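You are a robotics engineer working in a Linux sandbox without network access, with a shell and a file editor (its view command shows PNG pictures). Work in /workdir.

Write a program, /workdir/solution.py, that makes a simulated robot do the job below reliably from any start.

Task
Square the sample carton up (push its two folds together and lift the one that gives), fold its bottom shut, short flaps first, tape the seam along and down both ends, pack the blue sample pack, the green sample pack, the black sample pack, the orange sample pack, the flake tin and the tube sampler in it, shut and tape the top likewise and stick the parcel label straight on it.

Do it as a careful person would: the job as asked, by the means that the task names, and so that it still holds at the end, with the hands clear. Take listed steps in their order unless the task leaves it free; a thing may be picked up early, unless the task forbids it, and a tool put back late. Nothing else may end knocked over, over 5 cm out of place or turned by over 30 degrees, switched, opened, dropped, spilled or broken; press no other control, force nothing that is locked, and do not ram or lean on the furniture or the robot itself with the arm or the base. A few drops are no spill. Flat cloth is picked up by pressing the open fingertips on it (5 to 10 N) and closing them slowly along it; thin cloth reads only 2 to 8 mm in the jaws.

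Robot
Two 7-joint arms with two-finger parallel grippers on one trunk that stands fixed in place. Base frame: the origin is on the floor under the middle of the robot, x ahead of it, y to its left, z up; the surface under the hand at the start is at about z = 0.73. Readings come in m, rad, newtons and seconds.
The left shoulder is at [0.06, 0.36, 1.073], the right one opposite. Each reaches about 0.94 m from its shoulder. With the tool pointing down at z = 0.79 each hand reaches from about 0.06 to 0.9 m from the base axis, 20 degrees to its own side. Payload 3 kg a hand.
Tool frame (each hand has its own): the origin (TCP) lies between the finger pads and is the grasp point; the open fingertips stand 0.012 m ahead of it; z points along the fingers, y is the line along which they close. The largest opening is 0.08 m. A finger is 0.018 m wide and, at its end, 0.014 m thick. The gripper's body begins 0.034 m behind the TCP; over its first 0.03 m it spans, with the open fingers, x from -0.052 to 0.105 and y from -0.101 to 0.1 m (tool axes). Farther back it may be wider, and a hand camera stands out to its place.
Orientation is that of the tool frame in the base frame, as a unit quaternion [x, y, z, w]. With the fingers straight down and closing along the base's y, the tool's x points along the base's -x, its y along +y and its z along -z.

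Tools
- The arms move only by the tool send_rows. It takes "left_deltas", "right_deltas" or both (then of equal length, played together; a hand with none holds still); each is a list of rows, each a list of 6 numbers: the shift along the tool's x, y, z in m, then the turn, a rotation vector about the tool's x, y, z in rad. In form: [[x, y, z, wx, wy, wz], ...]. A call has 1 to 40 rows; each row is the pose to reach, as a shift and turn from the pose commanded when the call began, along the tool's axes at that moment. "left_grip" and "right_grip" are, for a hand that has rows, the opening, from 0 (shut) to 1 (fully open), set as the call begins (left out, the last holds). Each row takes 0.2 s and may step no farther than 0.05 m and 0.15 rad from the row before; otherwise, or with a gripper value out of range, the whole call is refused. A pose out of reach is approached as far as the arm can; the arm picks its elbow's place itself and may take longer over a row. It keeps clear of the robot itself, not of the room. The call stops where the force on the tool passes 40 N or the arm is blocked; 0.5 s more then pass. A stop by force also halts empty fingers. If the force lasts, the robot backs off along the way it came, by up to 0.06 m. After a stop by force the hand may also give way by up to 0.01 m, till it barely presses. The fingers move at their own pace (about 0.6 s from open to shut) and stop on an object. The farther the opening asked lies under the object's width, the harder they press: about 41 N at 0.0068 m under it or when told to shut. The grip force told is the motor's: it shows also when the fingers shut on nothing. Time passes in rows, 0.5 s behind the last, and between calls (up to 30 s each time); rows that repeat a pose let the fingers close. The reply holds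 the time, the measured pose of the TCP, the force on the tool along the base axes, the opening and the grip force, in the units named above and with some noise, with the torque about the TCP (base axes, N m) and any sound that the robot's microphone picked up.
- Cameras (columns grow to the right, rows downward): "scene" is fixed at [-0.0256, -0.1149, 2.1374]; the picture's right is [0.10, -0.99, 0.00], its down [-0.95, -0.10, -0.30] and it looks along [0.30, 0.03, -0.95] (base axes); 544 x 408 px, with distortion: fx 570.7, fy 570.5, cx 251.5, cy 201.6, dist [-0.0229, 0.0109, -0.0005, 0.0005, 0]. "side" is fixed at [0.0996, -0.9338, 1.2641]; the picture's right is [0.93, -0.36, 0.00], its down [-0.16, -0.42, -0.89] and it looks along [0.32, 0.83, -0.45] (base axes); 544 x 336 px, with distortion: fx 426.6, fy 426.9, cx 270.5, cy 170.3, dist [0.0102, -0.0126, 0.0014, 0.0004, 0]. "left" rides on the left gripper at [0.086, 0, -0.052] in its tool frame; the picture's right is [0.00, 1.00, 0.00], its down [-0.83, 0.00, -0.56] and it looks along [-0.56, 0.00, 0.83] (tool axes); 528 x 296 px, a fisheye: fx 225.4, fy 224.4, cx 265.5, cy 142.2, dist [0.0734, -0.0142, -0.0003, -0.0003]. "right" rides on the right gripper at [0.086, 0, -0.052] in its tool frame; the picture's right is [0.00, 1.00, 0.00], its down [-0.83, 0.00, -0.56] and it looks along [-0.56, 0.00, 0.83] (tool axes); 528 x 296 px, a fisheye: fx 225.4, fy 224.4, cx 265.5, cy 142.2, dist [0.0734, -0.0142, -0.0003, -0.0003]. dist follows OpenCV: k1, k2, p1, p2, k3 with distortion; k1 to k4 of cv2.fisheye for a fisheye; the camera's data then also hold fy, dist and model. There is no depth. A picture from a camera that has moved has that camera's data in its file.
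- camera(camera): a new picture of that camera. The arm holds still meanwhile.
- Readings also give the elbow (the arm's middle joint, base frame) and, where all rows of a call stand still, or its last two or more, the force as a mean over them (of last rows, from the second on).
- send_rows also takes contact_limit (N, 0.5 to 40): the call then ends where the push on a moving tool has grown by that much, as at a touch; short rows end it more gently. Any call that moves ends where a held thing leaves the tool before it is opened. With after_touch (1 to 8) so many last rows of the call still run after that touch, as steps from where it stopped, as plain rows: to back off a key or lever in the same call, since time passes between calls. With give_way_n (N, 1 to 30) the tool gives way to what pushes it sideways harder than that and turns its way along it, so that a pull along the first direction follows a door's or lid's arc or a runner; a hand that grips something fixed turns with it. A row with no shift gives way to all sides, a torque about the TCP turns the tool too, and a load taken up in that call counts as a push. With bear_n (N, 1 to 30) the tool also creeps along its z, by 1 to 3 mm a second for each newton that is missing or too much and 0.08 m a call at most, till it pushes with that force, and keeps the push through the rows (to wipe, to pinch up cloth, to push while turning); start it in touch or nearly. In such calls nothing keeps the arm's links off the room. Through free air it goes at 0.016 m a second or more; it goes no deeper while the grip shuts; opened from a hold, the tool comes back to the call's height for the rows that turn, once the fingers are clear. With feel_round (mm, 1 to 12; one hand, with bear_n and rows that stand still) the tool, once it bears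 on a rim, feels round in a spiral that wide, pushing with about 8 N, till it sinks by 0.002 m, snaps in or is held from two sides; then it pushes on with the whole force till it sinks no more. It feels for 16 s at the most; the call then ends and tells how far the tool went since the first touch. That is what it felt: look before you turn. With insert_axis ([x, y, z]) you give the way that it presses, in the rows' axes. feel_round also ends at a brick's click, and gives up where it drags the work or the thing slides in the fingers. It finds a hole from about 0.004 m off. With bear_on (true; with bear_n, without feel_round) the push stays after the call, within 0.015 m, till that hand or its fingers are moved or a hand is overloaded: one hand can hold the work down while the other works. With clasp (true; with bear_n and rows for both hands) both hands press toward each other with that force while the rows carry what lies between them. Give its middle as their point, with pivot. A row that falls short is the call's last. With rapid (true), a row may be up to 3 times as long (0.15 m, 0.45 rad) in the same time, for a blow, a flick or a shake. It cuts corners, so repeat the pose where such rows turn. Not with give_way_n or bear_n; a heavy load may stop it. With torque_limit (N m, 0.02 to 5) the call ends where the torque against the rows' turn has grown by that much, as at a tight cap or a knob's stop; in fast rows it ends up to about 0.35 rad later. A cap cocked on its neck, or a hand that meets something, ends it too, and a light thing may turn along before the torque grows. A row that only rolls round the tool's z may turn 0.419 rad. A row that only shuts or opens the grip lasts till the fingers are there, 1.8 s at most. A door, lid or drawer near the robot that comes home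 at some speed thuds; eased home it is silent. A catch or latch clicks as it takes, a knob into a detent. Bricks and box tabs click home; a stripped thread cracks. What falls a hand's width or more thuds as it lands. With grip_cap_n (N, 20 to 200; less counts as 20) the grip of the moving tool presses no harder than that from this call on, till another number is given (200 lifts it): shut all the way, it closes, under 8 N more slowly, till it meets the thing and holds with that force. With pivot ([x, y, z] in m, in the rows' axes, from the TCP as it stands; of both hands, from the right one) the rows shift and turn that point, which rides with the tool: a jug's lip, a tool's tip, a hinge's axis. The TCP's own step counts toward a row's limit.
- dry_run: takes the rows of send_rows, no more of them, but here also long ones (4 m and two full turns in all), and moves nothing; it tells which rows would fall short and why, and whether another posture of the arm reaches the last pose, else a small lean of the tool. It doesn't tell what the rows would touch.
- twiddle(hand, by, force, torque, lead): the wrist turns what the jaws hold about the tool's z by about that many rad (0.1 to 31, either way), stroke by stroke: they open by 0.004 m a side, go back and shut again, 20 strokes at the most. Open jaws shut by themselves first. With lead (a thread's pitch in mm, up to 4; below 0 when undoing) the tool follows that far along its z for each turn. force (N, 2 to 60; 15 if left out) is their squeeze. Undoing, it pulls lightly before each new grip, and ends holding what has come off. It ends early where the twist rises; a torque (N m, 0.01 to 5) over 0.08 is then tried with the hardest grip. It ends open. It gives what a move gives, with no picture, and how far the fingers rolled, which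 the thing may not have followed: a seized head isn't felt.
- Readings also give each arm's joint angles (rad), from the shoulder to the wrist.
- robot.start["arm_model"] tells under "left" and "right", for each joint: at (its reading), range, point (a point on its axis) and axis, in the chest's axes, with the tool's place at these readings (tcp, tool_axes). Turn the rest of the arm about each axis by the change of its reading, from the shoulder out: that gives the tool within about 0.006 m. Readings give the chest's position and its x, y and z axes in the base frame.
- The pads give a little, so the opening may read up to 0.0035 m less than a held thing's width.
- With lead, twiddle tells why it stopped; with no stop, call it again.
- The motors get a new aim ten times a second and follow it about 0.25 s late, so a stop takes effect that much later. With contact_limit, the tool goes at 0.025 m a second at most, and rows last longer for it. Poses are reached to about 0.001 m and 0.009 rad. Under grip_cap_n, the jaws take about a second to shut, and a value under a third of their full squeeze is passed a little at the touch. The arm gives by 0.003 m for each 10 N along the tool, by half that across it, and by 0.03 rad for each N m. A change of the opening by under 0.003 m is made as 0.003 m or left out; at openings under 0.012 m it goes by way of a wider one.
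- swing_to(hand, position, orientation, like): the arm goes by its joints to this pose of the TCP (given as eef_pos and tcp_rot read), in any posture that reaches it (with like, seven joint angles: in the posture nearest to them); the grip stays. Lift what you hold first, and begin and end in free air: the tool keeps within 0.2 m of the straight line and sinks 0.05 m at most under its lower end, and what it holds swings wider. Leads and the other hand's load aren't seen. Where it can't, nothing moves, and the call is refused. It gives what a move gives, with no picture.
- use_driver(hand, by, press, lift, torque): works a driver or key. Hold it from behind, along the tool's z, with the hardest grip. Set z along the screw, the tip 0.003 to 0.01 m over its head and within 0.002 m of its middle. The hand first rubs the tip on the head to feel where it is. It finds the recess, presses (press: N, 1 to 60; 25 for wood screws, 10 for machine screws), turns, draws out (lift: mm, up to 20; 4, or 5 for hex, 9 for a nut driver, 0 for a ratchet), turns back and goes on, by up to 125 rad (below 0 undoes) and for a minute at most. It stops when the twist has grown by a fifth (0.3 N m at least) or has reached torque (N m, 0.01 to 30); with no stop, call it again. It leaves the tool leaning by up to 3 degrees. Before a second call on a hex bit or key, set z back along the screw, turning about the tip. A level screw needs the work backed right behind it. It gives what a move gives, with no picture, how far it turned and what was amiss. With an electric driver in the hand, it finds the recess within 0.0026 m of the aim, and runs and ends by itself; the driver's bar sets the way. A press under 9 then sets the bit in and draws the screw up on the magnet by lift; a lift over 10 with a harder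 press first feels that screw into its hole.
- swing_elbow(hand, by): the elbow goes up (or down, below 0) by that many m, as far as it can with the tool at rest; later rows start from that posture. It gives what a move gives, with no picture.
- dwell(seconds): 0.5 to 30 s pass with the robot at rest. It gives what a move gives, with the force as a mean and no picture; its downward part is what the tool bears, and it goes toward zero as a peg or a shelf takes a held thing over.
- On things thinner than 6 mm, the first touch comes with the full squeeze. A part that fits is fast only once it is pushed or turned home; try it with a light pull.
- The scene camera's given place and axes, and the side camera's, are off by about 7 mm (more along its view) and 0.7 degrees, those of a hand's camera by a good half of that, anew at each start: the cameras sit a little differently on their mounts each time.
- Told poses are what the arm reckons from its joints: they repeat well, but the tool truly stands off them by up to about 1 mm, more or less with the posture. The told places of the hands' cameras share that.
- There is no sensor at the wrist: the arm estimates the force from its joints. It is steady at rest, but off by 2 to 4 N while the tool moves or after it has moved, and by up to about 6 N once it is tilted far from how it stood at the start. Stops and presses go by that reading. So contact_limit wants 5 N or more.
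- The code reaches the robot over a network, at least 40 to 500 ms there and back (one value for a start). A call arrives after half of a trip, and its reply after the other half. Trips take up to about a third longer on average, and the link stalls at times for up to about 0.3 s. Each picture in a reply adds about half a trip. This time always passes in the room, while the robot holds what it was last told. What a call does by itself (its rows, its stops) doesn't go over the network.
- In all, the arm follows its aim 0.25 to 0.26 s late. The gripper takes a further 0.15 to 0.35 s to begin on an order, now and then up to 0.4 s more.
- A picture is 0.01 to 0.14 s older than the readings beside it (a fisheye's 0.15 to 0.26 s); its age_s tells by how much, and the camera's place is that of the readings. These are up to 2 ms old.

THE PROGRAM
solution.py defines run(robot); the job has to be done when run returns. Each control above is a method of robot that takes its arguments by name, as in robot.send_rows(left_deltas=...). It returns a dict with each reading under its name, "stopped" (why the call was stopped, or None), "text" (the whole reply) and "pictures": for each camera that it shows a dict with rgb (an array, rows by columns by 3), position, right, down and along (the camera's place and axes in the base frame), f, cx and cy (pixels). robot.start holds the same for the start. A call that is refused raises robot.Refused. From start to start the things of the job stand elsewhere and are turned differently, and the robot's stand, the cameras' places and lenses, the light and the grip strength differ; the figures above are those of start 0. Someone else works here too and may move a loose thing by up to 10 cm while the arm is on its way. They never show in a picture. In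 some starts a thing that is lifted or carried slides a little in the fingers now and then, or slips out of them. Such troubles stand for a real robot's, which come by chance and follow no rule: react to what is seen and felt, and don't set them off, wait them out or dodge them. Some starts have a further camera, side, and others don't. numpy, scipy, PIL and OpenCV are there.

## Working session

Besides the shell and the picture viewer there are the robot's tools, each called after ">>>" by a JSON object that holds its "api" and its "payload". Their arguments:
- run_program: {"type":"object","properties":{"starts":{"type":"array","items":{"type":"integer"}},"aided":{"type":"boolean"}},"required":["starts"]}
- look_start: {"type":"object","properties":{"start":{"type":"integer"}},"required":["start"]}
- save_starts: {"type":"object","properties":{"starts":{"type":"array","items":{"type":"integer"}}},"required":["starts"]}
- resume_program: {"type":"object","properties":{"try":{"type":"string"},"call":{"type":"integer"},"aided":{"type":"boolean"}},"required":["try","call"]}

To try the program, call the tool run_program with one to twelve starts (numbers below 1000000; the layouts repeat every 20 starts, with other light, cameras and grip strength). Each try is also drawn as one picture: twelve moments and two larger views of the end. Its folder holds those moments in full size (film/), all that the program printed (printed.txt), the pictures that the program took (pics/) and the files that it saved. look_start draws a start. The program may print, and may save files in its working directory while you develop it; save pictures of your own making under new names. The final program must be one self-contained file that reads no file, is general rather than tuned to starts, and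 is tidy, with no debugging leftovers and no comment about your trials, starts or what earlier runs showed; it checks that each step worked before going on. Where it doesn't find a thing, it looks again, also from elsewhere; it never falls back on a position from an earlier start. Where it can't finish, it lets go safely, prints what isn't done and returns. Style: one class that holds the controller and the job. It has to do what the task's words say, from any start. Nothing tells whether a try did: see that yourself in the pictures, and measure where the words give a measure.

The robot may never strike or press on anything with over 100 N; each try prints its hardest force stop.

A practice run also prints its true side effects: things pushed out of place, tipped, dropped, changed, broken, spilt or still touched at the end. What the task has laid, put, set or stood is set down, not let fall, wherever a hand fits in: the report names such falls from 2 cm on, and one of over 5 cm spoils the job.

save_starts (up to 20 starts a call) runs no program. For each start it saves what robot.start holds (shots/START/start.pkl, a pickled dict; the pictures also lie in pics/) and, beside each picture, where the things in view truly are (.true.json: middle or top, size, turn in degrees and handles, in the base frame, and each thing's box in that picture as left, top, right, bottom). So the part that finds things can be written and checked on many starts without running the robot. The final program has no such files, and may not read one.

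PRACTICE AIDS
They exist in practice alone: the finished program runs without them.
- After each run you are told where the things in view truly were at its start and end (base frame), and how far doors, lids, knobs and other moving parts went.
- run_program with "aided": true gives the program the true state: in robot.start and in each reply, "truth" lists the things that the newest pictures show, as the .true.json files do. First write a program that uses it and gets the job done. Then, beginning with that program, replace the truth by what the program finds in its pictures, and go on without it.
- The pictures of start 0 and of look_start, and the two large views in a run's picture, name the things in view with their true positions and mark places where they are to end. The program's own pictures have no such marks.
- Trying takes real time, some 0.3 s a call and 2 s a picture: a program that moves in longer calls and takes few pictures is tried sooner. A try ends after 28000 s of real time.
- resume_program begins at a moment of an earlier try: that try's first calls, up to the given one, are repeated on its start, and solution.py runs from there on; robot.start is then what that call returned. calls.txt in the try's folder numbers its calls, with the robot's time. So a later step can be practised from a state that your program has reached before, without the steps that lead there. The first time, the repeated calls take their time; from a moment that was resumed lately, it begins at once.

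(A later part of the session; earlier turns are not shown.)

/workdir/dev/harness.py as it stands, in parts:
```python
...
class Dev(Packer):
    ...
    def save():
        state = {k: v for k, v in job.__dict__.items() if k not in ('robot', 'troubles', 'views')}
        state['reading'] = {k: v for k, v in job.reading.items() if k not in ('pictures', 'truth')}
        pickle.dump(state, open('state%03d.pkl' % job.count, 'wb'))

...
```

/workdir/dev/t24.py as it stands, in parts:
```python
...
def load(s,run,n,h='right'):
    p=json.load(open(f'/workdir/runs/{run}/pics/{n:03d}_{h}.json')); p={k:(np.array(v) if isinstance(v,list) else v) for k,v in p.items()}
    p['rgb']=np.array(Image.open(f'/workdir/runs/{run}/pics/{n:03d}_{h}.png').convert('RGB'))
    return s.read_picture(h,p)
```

>>> {"api": "run_program", "payload": {"starts": [220,224,225,227,228,229,232,233,236,238], "aided": false}}

```text
start 220: the program ran to its end; ended at 1332 s after 556 calls; force stops 0; side effects: none; picture: runs/092_start220/film.png
truly, at the start (base frame, m): sample carton middle [0.381, 0.001, 0.732], turned -91.0 degrees; sample pack middle [0.251, 0.193, 0.752], turned -1.0 degrees; sample carton inside top [0.336, 0.002, 0.813], turned -91.0 degrees; sample pack middle [0.339, 0.192, 0.752], turned -1.0 degrees; sample pack middle [0.427, 0.191, 0.752], turned -1.0 degrees; sample pack middle [0.515, 0.19, 0.752], turned -1.0 degrees; flake tin middle [0.304, 0.314, 0.753], turned -91.0 degrees; tube sampler middle [0.454, 0.313, 0.757], turned -91.0 degrees; parcel label middle [0.423, -0.515, 0.805], turned -90.0 degrees; muslin middle [0.563, 0.49, 0.752], its own corners [[0.57, 0.526, 0.731], [0.663, 0.522, 0.75], [0.499, 0.49, 0.772], [0.429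, 0.506, 0.735]], 20% lying open; carton leaflet middle [0.714, -0.033, 0.863], turned -82.0 degrees; sample carton back top flap middle [0.47, -0.16, 0.741], turned to 0.0 degrees (shut 90.0, open 0.0); sample carton front top flap middle [0.472, 0.0, 0.732], turned to 0.0 degrees (shut 90.0, open 0.0); sample carton back wall middle [0.378, -0.159, 0.741], turned to 178.0 degrees (shut 90.0, open 0.0); sample carton left top flap middle [0.469, 0.035, 0.738], turned to 0.0 degrees (shut 90.0, open 0.0); sample board middle [0.384, 0.244, 0.735], turned -91.0 degrees
truly, at the end (base frame, m): sample carton middle [0.347, 0.038, 0.782], turned 35.0 degrees; sample pack middle [0.436, 0.002, 0.749], turned 35.0 degrees; sample carton inside top [0.394, -0.028, 0.738], turned 35.0 degrees; sample pack middle [0.359, -0.049, 0.749], turned 35.0 degrees; sample pack middle [0.437, 0.003, 0.772], turned 35.0 degrees; sample pack middle [0.36, -0.049, 0.771], turned 35.0 degrees; flake tin middle [0.429, -0.004, 0.795], turned -145.0 degrees; tube sampler middle [0.361, -0.05, 0.799], turned -145.0 degrees; parcel label middle [0.42, -0.063, 0.835], turned -55.0 degrees; label feeder middle [0.449, -0.515, 0.767], turned -90.0 degrees; muslin middle [0.563, 0.49, 0.752], its own corners [[0.57, 0.526, 0.731], [0.663, 0.522, 0.75], [0.499, 0.49, 0.772], [0.429, 0.506, 0.735]], 20% lying open; red tape gun middle [0.39, -0.341, 0.759], turned 4.0 degrees; filter flannel middle [0.675, -0.453, 0.75], its own corners [[0.663, -0.458, 0.731], [0.598, -0.54, 0.74], [0.628, -0.541, 0.771], [0.797, -0.391, 0.731]], 26% lying open; sample board middle [0.384, 0.244, 0.735], turned -91.0 degrees
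truly, parts that move: sample carton back top flap turns from 90 (shut) to 0 (open) degrees: 0 at the start, -101.4 to 90.9 on the way, 90.1 at the end; sample carton front top flap turns from 90 (shut) to 0 (open) degrees: 0 at the start, -102.8 to 90.3 on the way, 90.1 at the end; sample carton back wall turns from 90 (shut) to 0 (open) degrees: 178 at the start, 46.8 to 178 on the way, 90.8 at the end; sample carton left top flap turns from 90 (shut) to 0 (open) degrees: 0 at the start, -100.9 to 98.3 on the way, 89.8 at the end; sample carton left wall turns from 90 (shut) to 0 (open) degrees: 2 at the start, 2 to 133.2 on the way, 89.2 at the end; sample carton left bottom flap turns from 90 (shut) to 0 (open) degrees: 0 at the start, 0 to 131.7 on the way, 89.7 at the end; sample carton right wall turns from 90 (shut) to 0 (open) degrees: 2 at the start, 2 to 133.2 on the way, 89.2 at the end; sample carton right bottom flap turns from 90 (shut) to 0 (open) degrees: -0 at the start, -0 to 133.3 on the way, 89.7 at the end
The parcel is packed, taped and labelled.

start 224: the program ran to its end; ended at 180 s after 69 calls; force stops 0; side effects: none; picture: runs/092_start224/film.png
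truly, at the start (base frame, m): sample pack middle [0.309, 0.193, 0.752], turned 3.0 degrees; sample carton inside top [0.518, -0.08, 0.813], turned 178.0 degrees; sample pack middle [0.396, 0.198, 0.752], turned 3.0 degrees; sample pack middle [0.484, 0.203, 0.752], turned 3.0 degrees; sample pack middle [0.572, 0.208, 0.752], turned 3.0 degrees; flake tin middle [0.354, 0.317, 0.753], turned -87.0 degrees; tube sampler middle [0.503, 0.326, 0.757], turned -87.0 degrees; parcel label middle [0.439, -0.508, 0.805], turned -93.0 degrees; sample board middle [0.437, 0.252, 0.735], turned -87.0 degrees; sample carton left wall middle [0.551, -0.126, 0.738], turned to 2.0 degrees (shut 90.0, open 0.0); muslin middle [0.613, 0.49, 0.752], its own corners [[0.62, 0.526, 0.731], [0.713, 0.522, 0.75], [0.549, 0.49, 0.772], [0.479, 0.506, 0.735]], 20% lying open; sample carton left top flap middle [0.548, -0.214, 0.738], turned to 0.0 degrees (shut 90.0, open 0.0); sample carton left bottom flap middle [0.554, -0.039, 0.738], turned to 0.0 degrees (shut 90.0, open 0.0); carton leaflet middle [0.777, 0.061, 0.863], turned -93.0 degrees; sample carton front top flap middle [0.513, -0.216, 0.732], turned to 0.0 degrees (shut 90.0, open 0.0); sample carton front bottom flap middle [0.52, -0.034, 0.732], turned to 0.0 degrees (shut 90.0, open 0.0)
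truly, at the end (base frame, m): sample pack middle [0.309, 0.193, 0.752], turned 3.0 degrees; sample carton inside top [0.518, -0.08, 0.813], turned 178.0 degrees; sample pack middle [0.396, 0.198, 0.752], turned 3.0 degrees; sample pack middle [0.484, 0.203, 0.752], turned 3.0 degrees; sample pack middle [0.572, 0.208, 0.752], turned 3.0 degrees; flake tin middle [0.354, 0.317, 0.753], turned -87.0 degrees; tube sampler middle [0.503, 0.326, 0.757], turned -87.0 degrees; parcel label middle [0.439, -0.508, 0.805], turned -93.0 degrees; label feeder middle [0.465, -0.509, 0.767], turned -93.0 degrees; red tape gun middle [0.418, -0.323, 0.759], turned 2.0 degrees; muslin middle [0.613, 0.49, 0.752], its own corners [[0.62, 0.526, 0.731], [0.713, 0.522, 0.75], [0.549, 0.49, 0.772], [0.479, 0.506, 0.735]], 20% lying open; sample board middle [0.437, 0.252, 0.735], turned -87.0 degrees
truly, parts that move: sample carton left wall turns from 90 (shut) to 0 (open) degrees: 2 at the start, 2 to 2 on the way, 2 at the end; sample carton left top flap turns from 90 (shut) to 0 (open) degrees: 0 at the start, 0 to 0 on the way, 0 at the end; sample carton left bottom flap turns from 90 (shut) to 0 (open) degrees: 0 at the start, 0 to 0 on the way, 0 at the end; sample carton front top flap turns from 90 (shut) to 0 (open) degrees: 0 at the start, 0 to 0 on the way, 0 at the end; sample carton front bottom flap turns from 90 (shut) to 0 (open) degrees: 0 at the start, 0 to 0 on the way, 0 at the end; sample carton back bottom flap turns from 90 (shut) to 0 (open) degrees: 0 at the start, 0 to 0 on the way, 0 at the end; sample carton back top flap turns from 90 (shut) to 0 (open) degrees: 0 at the start, 0 to 0 on the way, 0 at the end; sample carton right bottom flap turns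 from 90 (shut) to 0 (open) degrees: -0 at the start, -0 to -0 on the way, -0 at the end
Trouble in squaring the carton up: it is out of reach
Trouble in squaring the carton up: it is out of reach
Trouble in squaring the carton up: it is out of reach
Trouble in squaring the carton up: it is out of reach
Trouble in squaring the carton up: it is out of reach
Trouble in squaring the carton up: it is out of reach
Trouble in squaring the carton up: it is out of reach
Trouble in squaring the carton up: it is out of reach
Not done: squaring the carton up, standing it up, spreading the long bottom flaps, folding the short bottom flaps, folding the long bottom flaps, taping the bottom, turning the carton over, spreading the long top flaps, spreading the short top flaps, packing the blue sample pack, packing the green sample pack, packing the black sample pack, packing the orange sample pack, packing the flake tin, packing the tube sampler, shutting the top, taping the top, laying the label on, pressing the label down straight, putting the tape gun back

start 225: the program ran to its end; ended at 2558 s after 1100 calls; force stops 3, the hardest at 54 N; side effects: none; picture: runs/092_start225/film.png
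truly, at the start (base frame, m): sample carton middle [0.396, -0.05, 0.732], turned -84.0 degrees; sample pack middle [0.249, 0.154, 0.752], turned 2.0 degrees; sample carton inside top [0.352, -0.054, 0.813], turned -84.0 degrees; sample pack middle [0.337, 0.157, 0.752], turned 2.0 degrees; sample pack middle [0.425, 0.16, 0.752], turned 2.0 degrees; sample pack middle [0.513, 0.163, 0.752], turned 2.0 degrees; flake tin middle [0.297, 0.278, 0.753], turned -88.0 degrees; tube sampler middle [0.447, 0.283, 0.757], turned -88.0 degrees; parcel label middle [0.43, -0.56, 0.805], turned -88.0 degrees; muslin middle [0.563, 0.44, 0.752], its own corners [[0.57, 0.476, 0.731], [0.663, 0.472, 0.75], [0.499, 0.44, 0.772], [0.429, 0.456, 0.735]], 20% lying open; carton leaflet middle [0.697, -0.02, 0.863], turned -87.0 degrees; sample board middle [0.379, 0.211, 0.735], turned -88.0 degrees; sample carton back top flap middle [0.504, -0.199, 0.741], turned to 0.0 degrees (shut 90.0, open 0.0); sample carton front top flap middle [0.487, -0.04, 0.732], turned to 0.0 degrees (shut 90.0, open 0.0); sample carton left top flap middle [0.479, -0.006, 0.738], turned to 0.0 degrees (shut 90.0, open 0.0); sample carton back wall middle [0.413, -0.209, 0.741], turned to 178.0 degrees (shut 90.0, open 0.0)
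truly, at the end (base frame, m): sample carton middle [0.433, -0.145, 0.782], turned -150.0 degrees; sample pack middle [0.346, -0.102, 0.749], turned -149.0 degrees; sample carton inside top [0.393, -0.074, 0.738], turned -150.0 degrees; sample pack middle [0.43, -0.057, 0.749], turned -150.0 degrees; sample pack middle [0.345, -0.101, 0.772], turned -151.0 degrees; sample pack middle [0.427, -0.057, 0.771], turned -150.0 degrees; flake tin middle [0.355, -0.098, 0.795], turned 30.0 degrees; tube sampler middle [0.433, -0.053, 0.8], turned 29.0 degrees; parcel label middle [0.43, -0.56, 0.805], turned -88.0 degrees; label feeder middle [0.456, -0.559, 0.767], turned -88.0 degrees; red tape gun middle [0.462, -0.365, 0.759], turned 2.0 degrees; muslin middle [0.563, 0.44, 0.752], its own corners [[0.57, 0.476, 0.731], [0.663, 0.472, 0.75], [0.499, 0.44, 0.772], [0.429, 0.456, 0.735]], 20% lying open; filter flannel middle [0.675, -0.503, 0.75], its own corners [[0.663, -0.508, 0.731], [0.598, -0.59, 0.74], [0.628, -0.591, 0.771], [0.798, -0.441, 0.731]], 26% lying open
truly, parts that move: sample carton back top flap turns from 90 (shut) to 0 (open) degrees: 0 at the start, -102.4 to 90.6 on the way, 90.2 at the end; sample carton front top flap turns from 90 (shut) to 0 (open) degrees: 0 at the start, -102.1 to 90.3 on the way, 90.3 at the end; sample carton left top flap turns from 90 (shut) to 0 (open) degrees: 0 at the start, -99.5 to 94.5 on the way, 90 at the end; sample carton back wall turns from 90 (shut) to 0 (open) degrees: 178 at the start, 45 to 178 on the way, 90.6 at the end; sample carton right bottom flap turns from 90 (shut) to 0 (open) degrees: -0 at the start, -0.1 to 132.3 on the way, 89.7 at the end; sample carton left wall turns from 90 (shut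) to 0 (open) degrees: 2 at the start, 2 to 135 on the way, 89.4 at the end; sample carton left bottom flap turns from 90 (shut) to 0 (open) degrees: 0 at the start, 0 to 133.6 on the way, 89.7 at the end; sample carton back bottom flap turns from 90 (shut) to 0 (open) degrees: 0 at the start, -103.5 to 90.3 on the way, 90 at the end
Trouble in taping the top: the carton did not come within reach
Trouble in taping the top: a pose was out of reach
Trouble in taping the top: the carton did not turn round
Trouble in taping the top: the carton did not come within reach
Trouble in taping the top: stopped in row 4 (right hand): the force on the tool passed its limit at 40 N (the readings are from after the stop); the commanded pose is now the measured one
Trouble in taping the top: the carton did not come within reach
Trouble in taping the top: stopped in row 4 (right hand): the arm was blocked; the commanded pose is now the measured one
Trouble in taping the top: stopped in row 17 (right hand): the force on the tool passed its limit at 54 N (the readings are from after the stop); the commanded pose is now the measured one
Not done: taping the top, laying the label on, pressing the label down straight, putting the tape gun back

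start 227: the program ran to its end; ended at 1361 s after 880 calls; force stops 0; side effects: none; picture: runs/092_start227/film.png
truly, at the start (base frame, m): sample carton middle [0.489, 0.108, 0.732], turned -92.0 degrees; sample pack middle [0.313, 0.303, 0.752], turned 0.0 degrees; sample carton inside top [0.445, 0.109, 0.813], turned -92.0 degrees; sample pack middle [0.401, 0.303, 0.752], turned 0.0 degrees; sample pack middle [0.489, 0.303, 0.752], turned 0.0 degrees; sample pack middle [0.577, 0.303, 0.752], turned 0.0 degrees; flake tin middle [0.365, 0.425, 0.753], turned -90.0 degrees; tube sampler middle [0.515, 0.425, 0.757], turned -90.0 degrees; parcel label middle [0.508, -0.407, 0.805], turned -93.0 degrees; carton leaflet middle [0.751, -0.001, 0.863], turned -92.0 degrees; sample carton back top flap middle [0.575, -0.055, 0.741], turned to 0.0 degrees (shut 90.0, open 0.0); sample carton back wall middle [0.484, -0.052, 0.741], turned to 178.0 degrees (shut 90.0, open 0.0); sample carton front top flap middle [0.581, 0.104, 0.732], turned to 0.0 degrees (shut 90.0, open 0.0); sample board middle [0.445, 0.355, 0.735], turned -90.0 degrees; sample carton left top flap middle [0.578, 0.14, 0.738], turned to 0.0 degrees (shut 90.0, open 0.0); muslin middle [0.613, 0.59, 0.752], its own corners [[0.62, 0.626, 0.731], [0.714, 0.622, 0.75], [0.549, 0.59, 0.772], [0.479, 0.606, 0.735]], 20% lying open
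truly, at the end (base frame, m): sample carton middle [0.361, 0.122, 0.861], turned -130.0 degrees; sample pack middle [0.313, 0.303, 0.752], turned 0.0 degrees; sample carton inside top [0.424, 0.069, 0.906], turned -130.0 degrees; sample pack middle [0.401, 0.303, 0.752], turned 0.0 degrees; sample pack middle [0.489, 0.302, 0.752], turned 0.0 degrees; sample pack middle [0.577, 0.303, 0.752], turned 0.0 degrees; flake tin middle [0.365, 0.426, 0.753], turned -91.0 degrees; tube sampler middle [0.515, 0.437, 0.757], turned -84.0 degrees; parcel label middle [0.508, -0.407, 0.805], turned -93.0 degrees; red tape gun middle [0.4, 0.398, 0.791], turned 172.0 degrees; label feeder middle [0.534, -0.409, 0.767], turned -93.0 degrees; sample board middle [0.445, 0.355, 0.735], turned -90.0 degrees; muslin middle [0.613, 0.59, 0.752], its own corners [[0.62, 0.626, 0.731], [0.714, 0.622, 0.75], [0.549, 0.59, 0.772], [0.479, 0.606, 0.735]], 20% lying open; sample carton left bottom flap middle [0.471, 0.127, 0.908], turned to 90.0 degrees (shut 90.0, open 0.0); sample carton left wall middle [0.498, 0.158, 0.861], turned to 89.2 degrees (shut 90.0, open 0.0); sample carton front bottom flap middle [0.392, 0.096, 0.912], turned to 90.3 degrees (shut 90.0, open 0.0)
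truly, parts that move: sample carton back top flap turns from 90 (shut) to 0 (open) degrees: 0 at the start, -0.1 to 1.5 on the way, 1.5 at the end; sample carton back wall turns from 90 (shut) to 0 (open) degrees: 178 at the start, 45 to 178 on the way, 90.8 at the end; sample carton front top flap turns from 90 (shut) to 0 (open) degrees: 0 at the start, 0 to 0.4 on the way, 0.1 at the end; sample carton left top flap turns from 90 (shut) to 0 (open) degrees: 0 at the start, 0 to 0 on the way, -0 at the end; sample carton left bottom flap turns from 90 (shut) to 0 (open) degrees: 0 at the start, 0 to 133.5 on the way, 90 at the end; sample carton left wall turns from 90 (shut) to 0 (open) degrees: 2 at the start, 2 to 135 on the way, 89.2 at the end; sample carton right bottom flap turns from 90 (shut) to 0 (open) degrees: -0 at the start, -0 to 135.2 on the way, 90 at the end; sample carton front bottom flap turns from 90 (shut) to 0 (open) degrees: 0 at the start, -105.5 to 90.3 on the way, 90.3 at the end
Trouble in taping the bottom: stopped in row 4 (right hand): the held thing left the tool; the commanded pose is now the measured one
Trouble in taping the bottom: the tape gun was not found
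Trouble in taping the bottom: the tape gun was not found
Trouble in taping the bottom: the tape gun was not found
Trouble in taping the bottom: the tape gun was not found
Trouble in taping the bottom: the tape gun was not found
Not done: taping the bottom, turning the carton over, spreading the long top flaps, spreading the short top flaps, packing the blue sample pack, packing the green sample pack, packing the black sample pack, packing the orange sample pack, packing the flake tin, packing the tube sampler, shutting the top, taping the top, laying the label on, pressing the label down straight, putting the tape gun back

start 228: the program ran to its end; ended at 1173 s after 553 calls; force stops 0; side effects: none; picture: runs/092_start228/film.png
truly, at the start (base frame, m): sample carton middle [0.394, -0.003, 0.732], turned -78.0 degrees; sample pack middle [0.248, 0.223, 0.752], turned -1.0 degrees; sample carton inside top [0.351, -0.013, 0.813], turned -78.0 degrees; sample pack middle [0.336, 0.221, 0.752], turned -1.0 degrees; sample pack middle [0.424, 0.219, 0.752], turned -1.0 degrees; sample pack middle [0.512, 0.217, 0.752], turned -1.0 degrees; flake tin middle [0.303, 0.344, 0.753], turned -91.0 degrees; tube sampler middle [0.453, 0.34, 0.757], turned -91.0 degrees; parcel label middle [0.431, -0.507, 0.805], turned -92.0 degrees; sample carton back top flap middle [0.517, -0.141, 0.741], turned to 0.0 degrees (shut 90.0, open 0.0); sample carton front top flap middle [0.484, 0.015, 0.732], turned to 0.0 degrees (shut 90.0, open 0.0); sample carton left top flap middle [0.473, 0.049, 0.738], turned to 0.0 degrees (shut 90.0, open 0.0); sample carton back wall middle [0.427, -0.16, 0.741], turned to 178.0 degrees (shut 90.0, open 0.0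); sample carton left wall middle [0.387, 0.031, 0.738], turned to 2.0 degrees (shut 90.0, open 0.0); sample carton right top flap middle [0.52, -0.176, 0.735], turned to -0.0 degrees (shut 90.0, open 0.0); carton leaflet middle [0.725, 0.002, 0.863], turned -77.0 degrees
truly, at the end (base frame, m): sample carton middle [0.332, 0.046, 0.782], turned 40.0 degrees; sample pack middle [0.432, 0.027, 0.749], turned 41.0 degrees; sample carton inside top [0.384, -0.017, 0.738], turned 40.0 degrees; sample pack middle [0.358, -0.037, 0.748], turned 40.0 degrees; sample pack middle [0.423, 0.017, 0.772], turned 41.0 degrees; sample pack middle [0.362, -0.035, 0.771], turned 40.0 degrees; flake tin middle [0.417, 0.016, 0.795], turned -140.0 degrees; tube sampler middle [0.365, -0.029, 0.798], turned -139.0 degrees; parcel label middle [0.407, -0.045, 0.835], turned -51.0 degrees; label feeder middle [0.457, -0.507, 0.767], turned -92.0 degrees; red tape gun middle [0.384, -0.343, 0.759], turned -10.0 degrees; muslin middle [0.563, 0.49, 0.752], its own corners [[0.57, 0.526, 0.731], [0.663, 0.522, 0.75], [0.499, 0.49, 0.772], [0.429, 0.506, 0.735]], 20% lying open; sample board middle [0.381, 0.272, 0.735], turned -91.0 degrees; filter flannel middle [0.675, -0.453, 0.75], its own corners [[0.663, -0.458, 0.731], [0.598, -0.54, 0.74], [0.628, -0.541, 0.771], [0.798, -0.391, 0.731]], 26% lying open
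truly, parts that move: sample carton back top flap turns from 90 (shut) to 0 (open) degrees: 0 at the start, -102.6 to 90.9 on the way, 90.1 at the end; sample carton front top flap turns from 90 (shut) to 0 (open) degrees: 0 at the start, -102.8 to 90.3 on the way, 90.1 at the end; sample carton left top flap turns from 90 (shut) to 0 (open) degrees: 0 at the start, -100.1 to 97.9 on the way, 89.9 at the end; sample carton back wall turns from 90 (shut) to 0 (open) degrees: 178 at the start, 45 to 178 on the way, 90.7 at the end; sample carton left wall turns from 90 (shut) to 0 (open) degrees: 2 at the start, 2 to 135 on the way, 89.3 at the end; sample carton right top flap turns from 90 (shut) to 0 (open) degrees: -0 at the start, -99.5 to 105.8 on the way, 89.9 at the end; sample carton right bottom flap turns from 90 (shut) to 0 (open) degrees: -0 at the start, -0 to 134.1 on the way, 89.7 at the end; sample carton back bottom flap turns from 90 (shut) to 0 (open) degrees: 0 at the start, -104.9 to 90.3 on the way, 90 at the end
Trouble in turning the carton over: the carton has been moved
The parcel is packed, taped and labelled.

start 229: the program ran to its end; ended at 1258 s after 514 calls; force stops 0; side effects: none; picture: runs/092_start229/film.png
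truly, at the start (base frame, m): sample carton middle [0.627, 0.044, 0.732], turned -91.0 degrees; sample pack middle [0.517, 0.25, 0.752], turned 1.0 degrees; sample carton inside top [0.582, 0.044, 0.813], turned -91.0 degrees; sample pack middle [0.605, 0.252, 0.752], turned 1.0 degrees; sample pack middle [0.693, 0.253, 0.752], turned 1.0 degrees; sample pack middle [0.781, 0.255, 0.752], turned 1.0 degrees; flake tin middle [0.567, 0.373, 0.753], turned -89.0 degrees; tube sampler middle [0.717, 0.376, 0.757], turned -89.0 degrees; parcel label middle [0.656, -0.461, 0.805], turned -94.0 degrees; sample carton back bottom flap middle [0.533, -0.115, 0.741], turned to 0.0 degrees (shut 90.0, open 0.0); sample carton right bottom flap middle [0.537, -0.15, 0.735], turned to -0.0 degrees (shut 90.0, open 0.0); sample carton back wall middle [0.625, -0.116, 0.741], turned to 178.0 degrees (shut 90.0, open 0.0); sample carton front bottom flap middle [0.535, 0.045, 0.732], turned to 0.0 degrees (shut 90.0, open 0.0); sample carton left bottom flap middle [0.54, 0.08, 0.738], turned to 0.0 degrees (shut 90.0, open 0.0); sample carton back top flap middle [0.716, -0.117, 0.741], turned to 0.0 degrees (shut 90.0, open 0.0); sample carton left wall middle [0.627, 0.079, 0.738], turned to 2.0 degrees (shut 90.0, open 0.0)
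truly, at the end (base frame, m): sample carton middle [0.54, 0.045, 0.782], turned 22.0 degrees; sample pack middle [0.62, -0.009, 0.749], turned 24.0 degrees; sample carton inside top [0.571, -0.031, 0.738], turned 22.0 degrees; sample pack middle [0.54, -0.045, 0.748], turned 22.0 degrees; sample pack middle [0.619, -0.009, 0.772], turned 23.0 degrees; sample pack middle [0.543, -0.04, 0.771], turned 23.0 degrees; flake tin middle [0.611, -0.017, 0.795], turned -158.0 degrees; tube sampler middle [0.549, -0.043, 0.799], turned 23.0 degrees; parcel label middle [0.583, -0.068, 0.835], turned -68.0 degrees; label feeder middle [0.682, -0.463, 0.767], turned -94.0 degrees
truly, parts that move: sample carton back bottom flap turns from 90 (shut) to 0 (open) degrees: 0 at the start, -103.9 to 90.3 on the way, 90 at the end; sample carton right bottom flap turns from 90 (shut) to 0 (open) degrees: -0 at the start, -0 to 132.5 on the way, 89.7 at the end; sample carton back wall turns from 90 (shut) to 0 (open) degrees: 178 at the start, 45 to 178 on the way, 90.2 at the end; sample carton front bottom flap turns from 90 (shut) to 0 (open) degrees: 0 at the start, -103.7 to 90.3 on the way, 90 at the end; sample carton left bottom flap turns from 90 (shut) to 0 (open) degrees: 0 at the start, 0 to 133.3 on the way, 89.7 at the end; sample carton back top flap turns from 90 (shut) to 0 (open) degrees: 0 at the start, -102.4 to 90.6 on the way, 90.1 at the end; sample carton left wall turns from 90 (shut) to 0 (open) degrees: 2 at the start, 2 to 135 on the way, 89.8 at the end; sample carton right wall turns from 90 (shut) to 0 (open) degrees: 2 at the start, 2 to 135 on the way, 89.8 at the end
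The parcel is packed, taped and labelled.

start 232: the program ran to its end; ended at 1078 s after 499 calls; force stops 0; side effects: none; picture: runs/092_start232/film.png
truly, at the start (base frame, m): sample carton middle [0.507, 0.053, 0.732], turned -103.0 degrees; sample pack middle [0.343, 0.264, 0.752], turned -1.0 degrees; sample carton inside top [0.464, 0.063, 0.813], turned -103.0 degrees; sample pack middle [0.431, 0.262, 0.752], turned -1.0 degrees; sample pack middle [0.519, 0.26, 0.752], turned -1.0 degrees; sample pack middle [0.607, 0.258, 0.752], turned -1.0 degrees; flake tin middle [0.398, 0.385, 0.753], turned -91.0 degrees; tube sampler middle [0.548, 0.381, 0.757], turned -91.0 degrees; parcel label middle [0.509, -0.457, 0.805], turned -94.0 degrees; sample board middle [0.476, 0.313, 0.735], turned -91.0 degrees; carton leaflet middle [0.773, 0.15, 0.863], turned -90.0 degrees; sample carton front top flap middle [0.596, 0.033, 0.732], turned to 0.0 degrees (shut 90.0, open 0.0); sample carton left top flap middle [0.6, 0.068, 0.738], turned to 0.0 degrees (shut 90.0, open 0.0); sample carton back top flap middle [0.561, -0.123, 0.741], turned to 0.0 degrees (shut 90.0, open 0.0); sample carton left wall middle [0.515, 0.087, 0.738], turned to 2.0 degrees (shut 90.0, open 0.0); sample carton back wall middle [0.472, -0.103, 0.741], turned to 178.0 degrees (shut 90.0, open 0.0)
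truly, at the end (base frame, m): sample carton middle [0.412, 0.017, 0.782], turned 28.0 degrees; sample pack middle [0.498, -0.028, 0.749], turned 29.0 degrees; sample carton inside top [0.451, -0.054, 0.738], turned 28.0 degrees; sample pack middle [0.416, -0.07, 0.749], turned 29.0 degrees; sample pack middle [0.496, -0.028, 0.772], turned 30.0 degrees; sample pack middle [0.416, -0.073, 0.771], turned 29.0 degrees; flake tin middle [0.489, -0.029, 0.795], turned -152.0 degrees; tube sampler middle [0.417, -0.073, 0.799], turned -152.0 degrees; parcel label middle [0.475, -0.093, 0.835], turned -60.0 degrees; label feeder middle [0.535, -0.459, 0.767], turned -94.0 degrees; red tape gun middle [0.466, -0.291, 0.759], turned -5.0 degrees; sample board middle [0.476, 0.313, 0.735], turned -91.0 degrees; muslin middle [0.663, 0.54, 0.752], its own corners [[0.67, 0.576, 0.731], [0.763, 0.572, 0.75], [0.599, 0.54, 0.772], [0.529, 0.556, 0.735]], 20% lying open
truly, parts that move: sample carton front top flap turns from 90 (shut) to 0 (open) degrees: 0 at the start, -102.2 to 90.3 on the way, 90.1 at the end; sample carton left top flap turns from 90 (shut) to 0 (open) degrees: 0 at the start, -100.1 to 98.3 on the way, 89.9 at the end; sample carton back top flap turns from 90 (shut) to 0 (open) degrees: 0 at the start, -101.7 to 90.9 on the way, 90.1 at the end; sample carton left wall turns from 90 (shut) to 0 (open) degrees: 2 at the start, 2 to 135 on the way, 89.5 at the end; sample carton back wall turns from 90 (shut) to 0 (open) degrees: 178 at the start, 45 to 178 on the way, 90.5 at the end; sample carton left bottom flap turns from 90 (shut) to 0 (open) degrees: 0 at the start, 0 to 133.3 on the way, 89.7 at the end; sample carton front bottom flap turns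 from 90 (shut) to 0 (open) degrees: 0 at the start, -103.7 to 90.3 on the way, 90 at the end; sample carton right wall turns from 90 (shut) to 0 (open) degrees: 2 at the start, 2 to 135 on the way, 89.5 at the end
The parcel is packed, taped and labelled.

start 233: the program ran to its end; ended at 1172 s after 518 calls; force stops 0; side effects: none; picture: runs/092_start233/film.png
truly, at the start (base frame, m): sample carton middle [0.479, 0.118, 0.732], turned -85.0 degrees; sample pack middle [0.366, 0.325, 0.752], turned -2.0 degrees; sample carton inside top [0.435, 0.114, 0.813], turned -85.0 degrees; sample pack middle [0.454, 0.322, 0.752], turned -2.0 degrees; sample pack middle [0.542, 0.318, 0.752], turned -2.0 degrees; sample pack middle [0.63, 0.315, 0.752], turned -2.0 degrees; flake tin middle [0.423, 0.445, 0.753], turned -92.0 degrees; tube sampler middle [0.573, 0.439, 0.757], turned -92.0 degrees; parcel label middle [0.5, -0.42, 0.805], turned -90.0 degrees; sample carton back wall middle [0.494, -0.041, 0.741], turned to 178.0 degrees (shut 90.0, open 0.0); sample carton back bottom flap middle [0.403, -0.049, 0.741], turned to 0.0 degrees (shut 90.0, open 0.0); sample carton right bottom flap middle [0.41, -0.084, 0.735], turned to -0.0 degrees (shut 90.0, open 0.0); sample carton back top flap middle [0.585, -0.033, 0.741], turned to 0.0 degrees (shut 90.0, open 0.0); red tape gun middle [0.481, -0.266, 0.759], turned 1.0 degrees; sample board middle [0.5, 0.372, 0.735], turned -92.0 degrees; sample carton front bottom flap middle [0.388, 0.11, 0.732], turned to 0.0 degrees (shut 90.0, open 0.0)
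truly, at the end (base frame, m): sample carton middle [0.474, 0.129, 0.782], turned 20.0 degrees; sample pack middle [0.55, 0.073, 0.749], turned 21.0 degrees; sample carton inside top [0.502, 0.052, 0.738], turned 20.0 degrees; sample pack middle [0.46, 0.041, 0.749], turned 20.0 degrees; sample pack middle [0.541, 0.07, 0.771], turned 20.0 degrees; sample pack middle [0.459, 0.039, 0.772], turned 19.0 degrees; flake tin middle [0.541, 0.069, 0.795], turned -159.0 degrees; tube sampler middle [0.461, 0.04, 0.8], turned -160.0 degrees; parcel label middle [0.511, 0.02, 0.835], turned 110.0 degrees; label feeder middle [0.526, -0.42, 0.767], turned -90.0 degrees; sample board middle [0.5, 0.372, 0.735], turned -92.0 degrees; muslin middle [0.663, 0.59, 0.752], its own corners [[0.67, 0.626, 0.731], [0.764, 0.622, 0.75], [0.599, 0.59, 0.772], [0.529, 0.606, 0.735]], 20% lying open; red tape gun middle [0.483, -0.239, 0.759], turned 2.0 degrees
truly, parts that move: sample carton back wall turns from 90 (shut) to 0 (open) degrees: 178 at the start, 47.5 to 178 on the way, 90.5 at the end; sample carton back bottom flap turns from 90 (shut) to 0 (open) degrees: 0 at the start, -104.1 to 90.3 on the way, 90 at the end; sample carton right bottom flap turns from 90 (shut) to 0 (open) degrees: -0 at the start, -0 to 133.5 on the way, 89.7 at the end; sample carton back top flap turns from 90 (shut) to 0 (open) degrees: 0 at the start, -101.5 to 90.3 on the way, 90.1 at the end; sample carton front bottom flap turns from 90 (shut) to 0 (open) degrees: 0 at the start, -103.4 to 90.3 on the way, 90 at the end; sample carton left wall turns from 90 (shut) to 0 (open) degrees: 2 at the start, 2 to 132.5 on the way, 89.5 at the end; sample carton left bottom flap turns from 90 (shut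) to 0 (open) degrees: 0 at the start, 0 to 134.3 on the way, 89.7 at the end; sample carton left top flap turns from 90 (shut) to 0 (open) degrees: 0 at the start, -99.4 to 98.3 on the way, 89.8 at the end
Trouble in turning the carton over: the carton has been moved
The parcel is packed, taped and labelled.

start 236: the program ran to its end; ended at 1131 s after 476 calls; force stops 0; side effects: none; picture: runs/092_start236/film.png
truly, at the start (base frame, m): sample carton middle [0.538, 0.045, 0.732], turned -84.0 degrees; sample pack middle [0.401, 0.263, 0.752], turned -3.0 degrees; sample carton inside top [0.493, 0.04, 0.813], turned -84.0 degrees; sample pack middle [0.489, 0.258, 0.752], turned -3.0 degrees; sample pack middle [0.576, 0.253, 0.752], turned -3.0 degrees; sample pack middle [0.664, 0.248, 0.752], turned -3.0 degrees; flake tin middle [0.459, 0.382, 0.753], turned -93.0 degrees; tube sampler middle [0.609, 0.374, 0.757], turned -93.0 degrees; parcel label middle [0.544, -0.46, 0.805], turned -95.0 degrees; sample carton back top flap middle [0.647, -0.104, 0.741], turned to 0.0 degrees (shut 90.0, open 0.0); sample carton back wall middle [0.556, -0.114, 0.741], turned to 178.0 degrees (shut 90.0, open 0.0); sample carton front top flap middle [0.629, 0.055, 0.732], turned to 0.0 degrees (shut 90.0, open 0.0); sample carton left top flap middle [0.621, 0.089, 0.738], turned to 0.0 degrees (shut 90.0, open 0.0); sample carton right wall middle [0.56, -0.149, 0.735], turned to 2.0 degrees (shut 90.0, open 0.0); sample carton left wall middle [0.534, 0.08, 0.738], turned to 2.0 degrees (shut 90.0, open 0.0); sample carton back bottom flap middle [0.465, -0.125, 0.741], turned to 0.0 degrees (shut 90.0, open 0.0)
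truly, at the end (base frame, m): sample carton middle [0.523, 0.075, 0.782], turned -10.0 degrees; sample pack middle [0.562, -0.012, 0.749], turned -10.0 degrees; sample carton inside top [0.509, -0.006, 0.738], turned -10.0 degrees; sample pack middle [0.472, 0.004, 0.748], turned -10.0 degrees; sample pack middle [0.562, -0.013, 0.772], turned -9.0 degrees; sample pack middle [0.47, 0.004, 0.771], turned -10.0 degrees; flake tin middle [0.557, -0.011, 0.795], turned 171.0 degrees; tube sampler middle [0.473, 0.005, 0.799], turned 169.0 degrees; parcel label middle [0.499, -0.04, 0.835], turned 79.0 degrees; label feeder middle [0.57, -0.463, 0.767], turned -95.0 degrees; sample board middle [0.535, 0.308, 0.735], turned -93.0 degrees
truly, parts that move: sample carton back top flap turns from 90 (shut) to 0 (open) degrees: 0 at the start, -103.1 to 90.8 on the way, 90.1 at the end; sample carton back wall turns from 90 (shut) to 0 (open) degrees: 178 at the start, 45 to 178 on the way, 90.2 at the end; sample carton front top flap turns from 90 (shut) to 0 (open) degrees: 0 at the start, -102.2 to 90.3 on the way, 90.1 at the end; sample carton left top flap turns from 90 (shut) to 0 (open) degrees: 0 at the start, -99.8 to 98.2 on the way, 89.8 at the end; sample carton right wall turns from 90 (shut) to 0 (open) degrees: 2 at the start, 2 to 135 on the way, 89.8 at the end; sample carton left wall turns from 90 (shut) to 0 (open) degrees: 2 at the start, 2 to 135 on the way, 89.8 at the end; sample carton back bottom flap turns from 90 (shut) to 0 (open) degrees: 0 at the start, -103.7 to 90.3 on the way, 90 at the end; sample carton right bottom flap turns from 90 (shut) to 0 (open) degrees: -0 at the start, -0 to 133.2 on the way, 89.7 at the end
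The parcel is packed, taped and labelled.

start 238: the program ran to its end; ended at 1093 s after 494 calls; force stops 0; side effects: none; picture: runs/092_start238/film.png
truly, at the start (base frame, m): sample carton middle [0.58, 0.1, 0.732], turned -90.0 degrees; sample pack middle [0.466, 0.293, 0.752], turned 5.0 degrees; sample carton inside top [0.535, 0.1, 0.813], turned -90.0 degrees; sample pack middle [0.553, 0.3, 0.752], turned 5.0 degrees; sample pack middle [0.641, 0.307, 0.752], turned 5.0 degrees; sample pack middle [0.729, 0.314, 0.752], turned 5.0 degrees; flake tin middle [0.508, 0.418, 0.753], turned -85.0 degrees; tube sampler middle [0.657, 0.431, 0.757], turned -85.0 degrees; parcel label middle [0.611, -0.413, 0.805], turned -85.0 degrees; sample carton back top flap middle [0.671, -0.06, 0.741], turned to 0.0 degrees (shut 90.0, open 0.0); sample carton back wall middle [0.58, -0.06, 0.741], turned to 178.0 degrees (shut 90.0, open 0.0); sample carton right wall middle [0.58, -0.095, 0.735], turned to 2.0 degrees (shut 90.0, open 0.0); sample carton back bottom flap middle [0.489, -0.06, 0.741], turned to 0.0 degrees (shut 90.0, open 0.0); sample carton front top flap middle [0.671, 0.1, 0.732], turned to 0.0 degrees (shut 90.0, open 0.0); sample carton right bottom flap middle [0.493, -0.095, 0.735], turned to -0.0 degrees (shut 90.0, open 0.0); sample carton left top flap middle [0.667, 0.135, 0.738], turned to 0.0 degrees (shut 90.0, open 0.0)
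truly, at the end (base frame, m): sample carton middle [0.56, 0.091, 0.782], turned -21.0 degrees; sample pack middle [0.581, -0.004, 0.749], turned -19.0 degrees; sample carton inside top [0.532, 0.014, 0.738], turned -21.0 degrees; sample pack middle [0.491, 0.032, 0.749], turned -21.0 degrees; sample pack middle [0.574, 0.0, 0.772], turned -20.0 degrees; sample pack middle [0.489, 0.032, 0.772], turned -21.0 degrees; flake tin middle [0.576, 0.0, 0.795], turned 159.0 degrees; tube sampler middle [0.498, 0.03, 0.799], turned 160.0 degrees; parcel label middle [0.513, -0.021, 0.835], turned 70.0 degrees; label feeder middle [0.636, -0.411, 0.767], turned -85.0 degrees; sample board middle [0.593, 0.355, 0.735], turned -85.0 degrees
truly, parts that move: sample carton back top flap turns from 90 (shut) to 0 (open) degrees: 0 at the start, -102.6 to 90.9 on the way, 90.1 at the end; sample carton back wall turns from 90 (shut) to 0 (open) degrees: 178 at the start, 45 to 178 on the way, 90.1 at the end; sample carton right wall turns from 90 (shut) to 0 (open) degrees: 2 at the start, 2 to 135 on the way, 89.9 at the end; sample carton back bottom flap turns from 90 (shut) to 0 (open) degrees: 0 at the start, -102.9 to 90.3 on the way, 90 at the end; sample carton front top flap turns from 90 (shut) to 0 (open) degrees: 0 at the start, -102.7 to 90.3 on the way, 90.1 at the end; sample carton right bottom flap turns from 90 (shut) to 0 (open) degrees: -0 at the start, -0 to 133.7 on the way, 89.7 at the end; sample carton left top flap turns from 90 (shut) to 0 (open) degrees: 0 at the start, -99.3 to 99.2 on the way, 89.9 at the end; sample carton left bottom flap turns from 90 (shut) to 0 (open) degrees: 0 at the start, 0 to 134.9 on the way, 89.7 at the end
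Trouble in packing the orange sample pack: the orange sample pack was not found outside the carton
The parcel is packed, taped and labelled.
```

```bash
cd /workdir; cp solution.py dev/solution_c24b.py; sed -n '/    def make_room/,/    def overbend/p' src/p4_job.py; ls runs/092_start224/pics | grep png | head -24 | tr '\n' ' '; head -30 runs/092_start224/calls.txt | tr '\n' ';'; python3 - <<'E'
from PIL import Image
o=Image.new('RGB',(1280,1200))
for i,k in enumerate((224,225,227)): o.paste(Image.open(f'/workdir/runs/092_start{k}/film.png').convert('RGB').crop((0,600,1280,1000)),(0,400*i))
o.save('/workdir/v/out.png')
o=Image.new('RGB',(1920,1200))
for i,k in enumerate((220,228,229,232,233,236,238)): o.paste(Image.open(f'/workdir/runs/092_start{k}/film.png').convert('RGB').crop((0,600,640,1000)),(i%3*640,400*(i//3)))
o.save('/workdir/v/end0.png')
E
python3 -c "
import pickle;L=pickle.load(open('/workdir/dev/L.pkl','rb'));print(L[4])"
```

```text
    def make_room(self):
        """Slide the lying carton, if need be, till the hands fit in at both folds. Tells which hand pushes, and its tilt."""
        def gap(lying, points):
            return self.clearance(placed(points, lying)).min()

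        def best(places, enough, least):
            return self.rank(lambda *variant: {hand: way[:1] + way[2:-3:4] + way[-3:] for hand, way in squaring_plan(*variant).items()},
                             product(places, HANDS[::-1], (12, -12)), enough, least)[0]

        for least in (0.2, 0.2, 0, -0.3):
            if gap(self.carton, FINGER_ROOM[:9 if self.carton[CORNER] > 20 else None]) > 0.001:
                with suppress(OutOfReach):
                    return best([self.carton], 0.25, least)[1:]
            places = [slid(np.r_[self.carton[:3], 2], *slide) for slide in SLIDES]
            self.drag(best([place for place in places if gap(place, FLAT_ROOM) > 0.003], 0.5, -0.5)[0])
        raise RuntimeError('there is no room at the folds')

    def drag(self, goal):
        """Press the carton flat with both hands and slide it to the goal."""
        plan = self.begin(partial(drag_plan, self.carton, goal), zip(range(0, 360, 90)), 0.048)
        self.confirm_carton(HANDS)
        self.expect(slice(3), goal[:3])
        self.move(portion(plan, 1, 2), step=0.02)
        for hand in HANDS:
            self.bear(hand, 8)
        self.move({hand: [shifted(pose, self.aim[hand][0] - way[1][0]) for pose in way[2:-1]] for hand, way in plan.items()},
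                  step=0.006, turn=0.04, rest=1)
        self.move(portion(plan, -1), step=0.015)
        self.see_carton()

    def square_up(self):
        """Push the folds together, lift the one that gives, and bend the creases on till the carton stays square."""
        pusher, tilt = self.make_room()
        stop, along = OTHER[pusher], heading(self.carton[2])
        self.approach(squaring_plan(self.carton, pusher, tilt), {pusher: 0, stop: 0.064})
        self.confirm_carton(HANDS)
        for _ in range(3):
            plan = squaring_plan(self.carton, pusher, tilt)
            self.move(portion(plan, 1, 2), rest=1)
            touch = self.move(portion(plan, 2, 3), step=0.006, contact_limit=7)
            if not touch:
                break
            self.carton[:2] += along[:2] * (0.004 if f'({pusher} hand)' in touch else -0.004)
        else:
            raise RuntimeError('something lies beside a fold')
        self.expect(CORNER, 40)
        self.move(portion(plan, 3, 4), step=0.004, rest=1)
        self.move(portion(plan, 4, -2), step=0.008)
        self.move({pusher: plan[pusher][-2:-1]}, step=0.002, contact_limit=18)
        for force in (13, 24):
            self.bear(pusher, force, 0.05)
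        top, corner = plan[stop][-2], 92 if self.aim[pusher][0][2] > TABLE + WIDTH else 99
        self.move({stop: [shifted(self.aim[stop], Z * height - along * 0.011) for height in (0.004, 0.03)]}, step=0.01)
        self.move({stop: [shifted(top, Z * 0.03 - along * back) for back in (0.19, 0)]})
        self.move({stop: [shifted(top, Z * 0.003)]}, 0 if round(along[0]) else None, 0.006)
        self.bear(stop, 14)
        self.move({pusher: [shifted(self.aim[pusher], Z * 0.01 + along * 0.01), plan[pusher][-1]]})
        self.carton[:2] = (top[0] + along * 0.017)[:2]
        self.overbend(stop, corner)

    def overbend(self, hand, corner):
000_left.png 000_right.png 000_scene.png 000_side.png 002_left.png 003_right.png 006_left.png 007_right.png 009_left.png 010_right.png 019_left.png 020_right.png 029_left.png 030_right.png 038_left.png 039_right.png 048_left.png 049_right.png 058_left.png 059_right.png 067_left.png 068_right.png 077_left.png 078_right.png 1 2.0 s send_rows;2 2.4 s camera;3 3.1 s camera;4 7.2 s send_rows;5 7.7 s camera;6 8.4 s camera;7 11.0 s send_rows;8 11.4 s camera;9 12.0 s camera;10 16.6 s send_rows;11 19.3 s send_rows;12 23.4 s send_rows;13 26.6 s send_rows;14 30.9 s send_rows;15 31.4 s camera;16 32.0 s camera;17 36.2 s send_rows;18 38.9 s send_rows;19 42.7 s send_rows;20 46.2 s send_rows;21 50.0 s send_rows;22 50.4 s camera;23 51.1 s camera;24 54.5 s send_rows;25 57.3 s send_rows;26 61.0 s send_rows;27 64.6 s send_rows;28 68.3 s send_rows;29 68.8 s camera;30 69.4 s camera;{'carton': array([ 5.17325631e-01, -1.22733574e-01, -1.82060073e+02,  2.00015384e+00]), 'places': {'board': array([0.43526118, 0.25297426, 2.9116008 ]), 'gun': array([ 0.4534957 , -0.30910829,  2.392918  ]), 'label': array([ 0.43827917, -0.50556353, -3.3219351 ]), 'leaflet': array([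 0.68254883,  0.06402315, -3.08160171])}}
```

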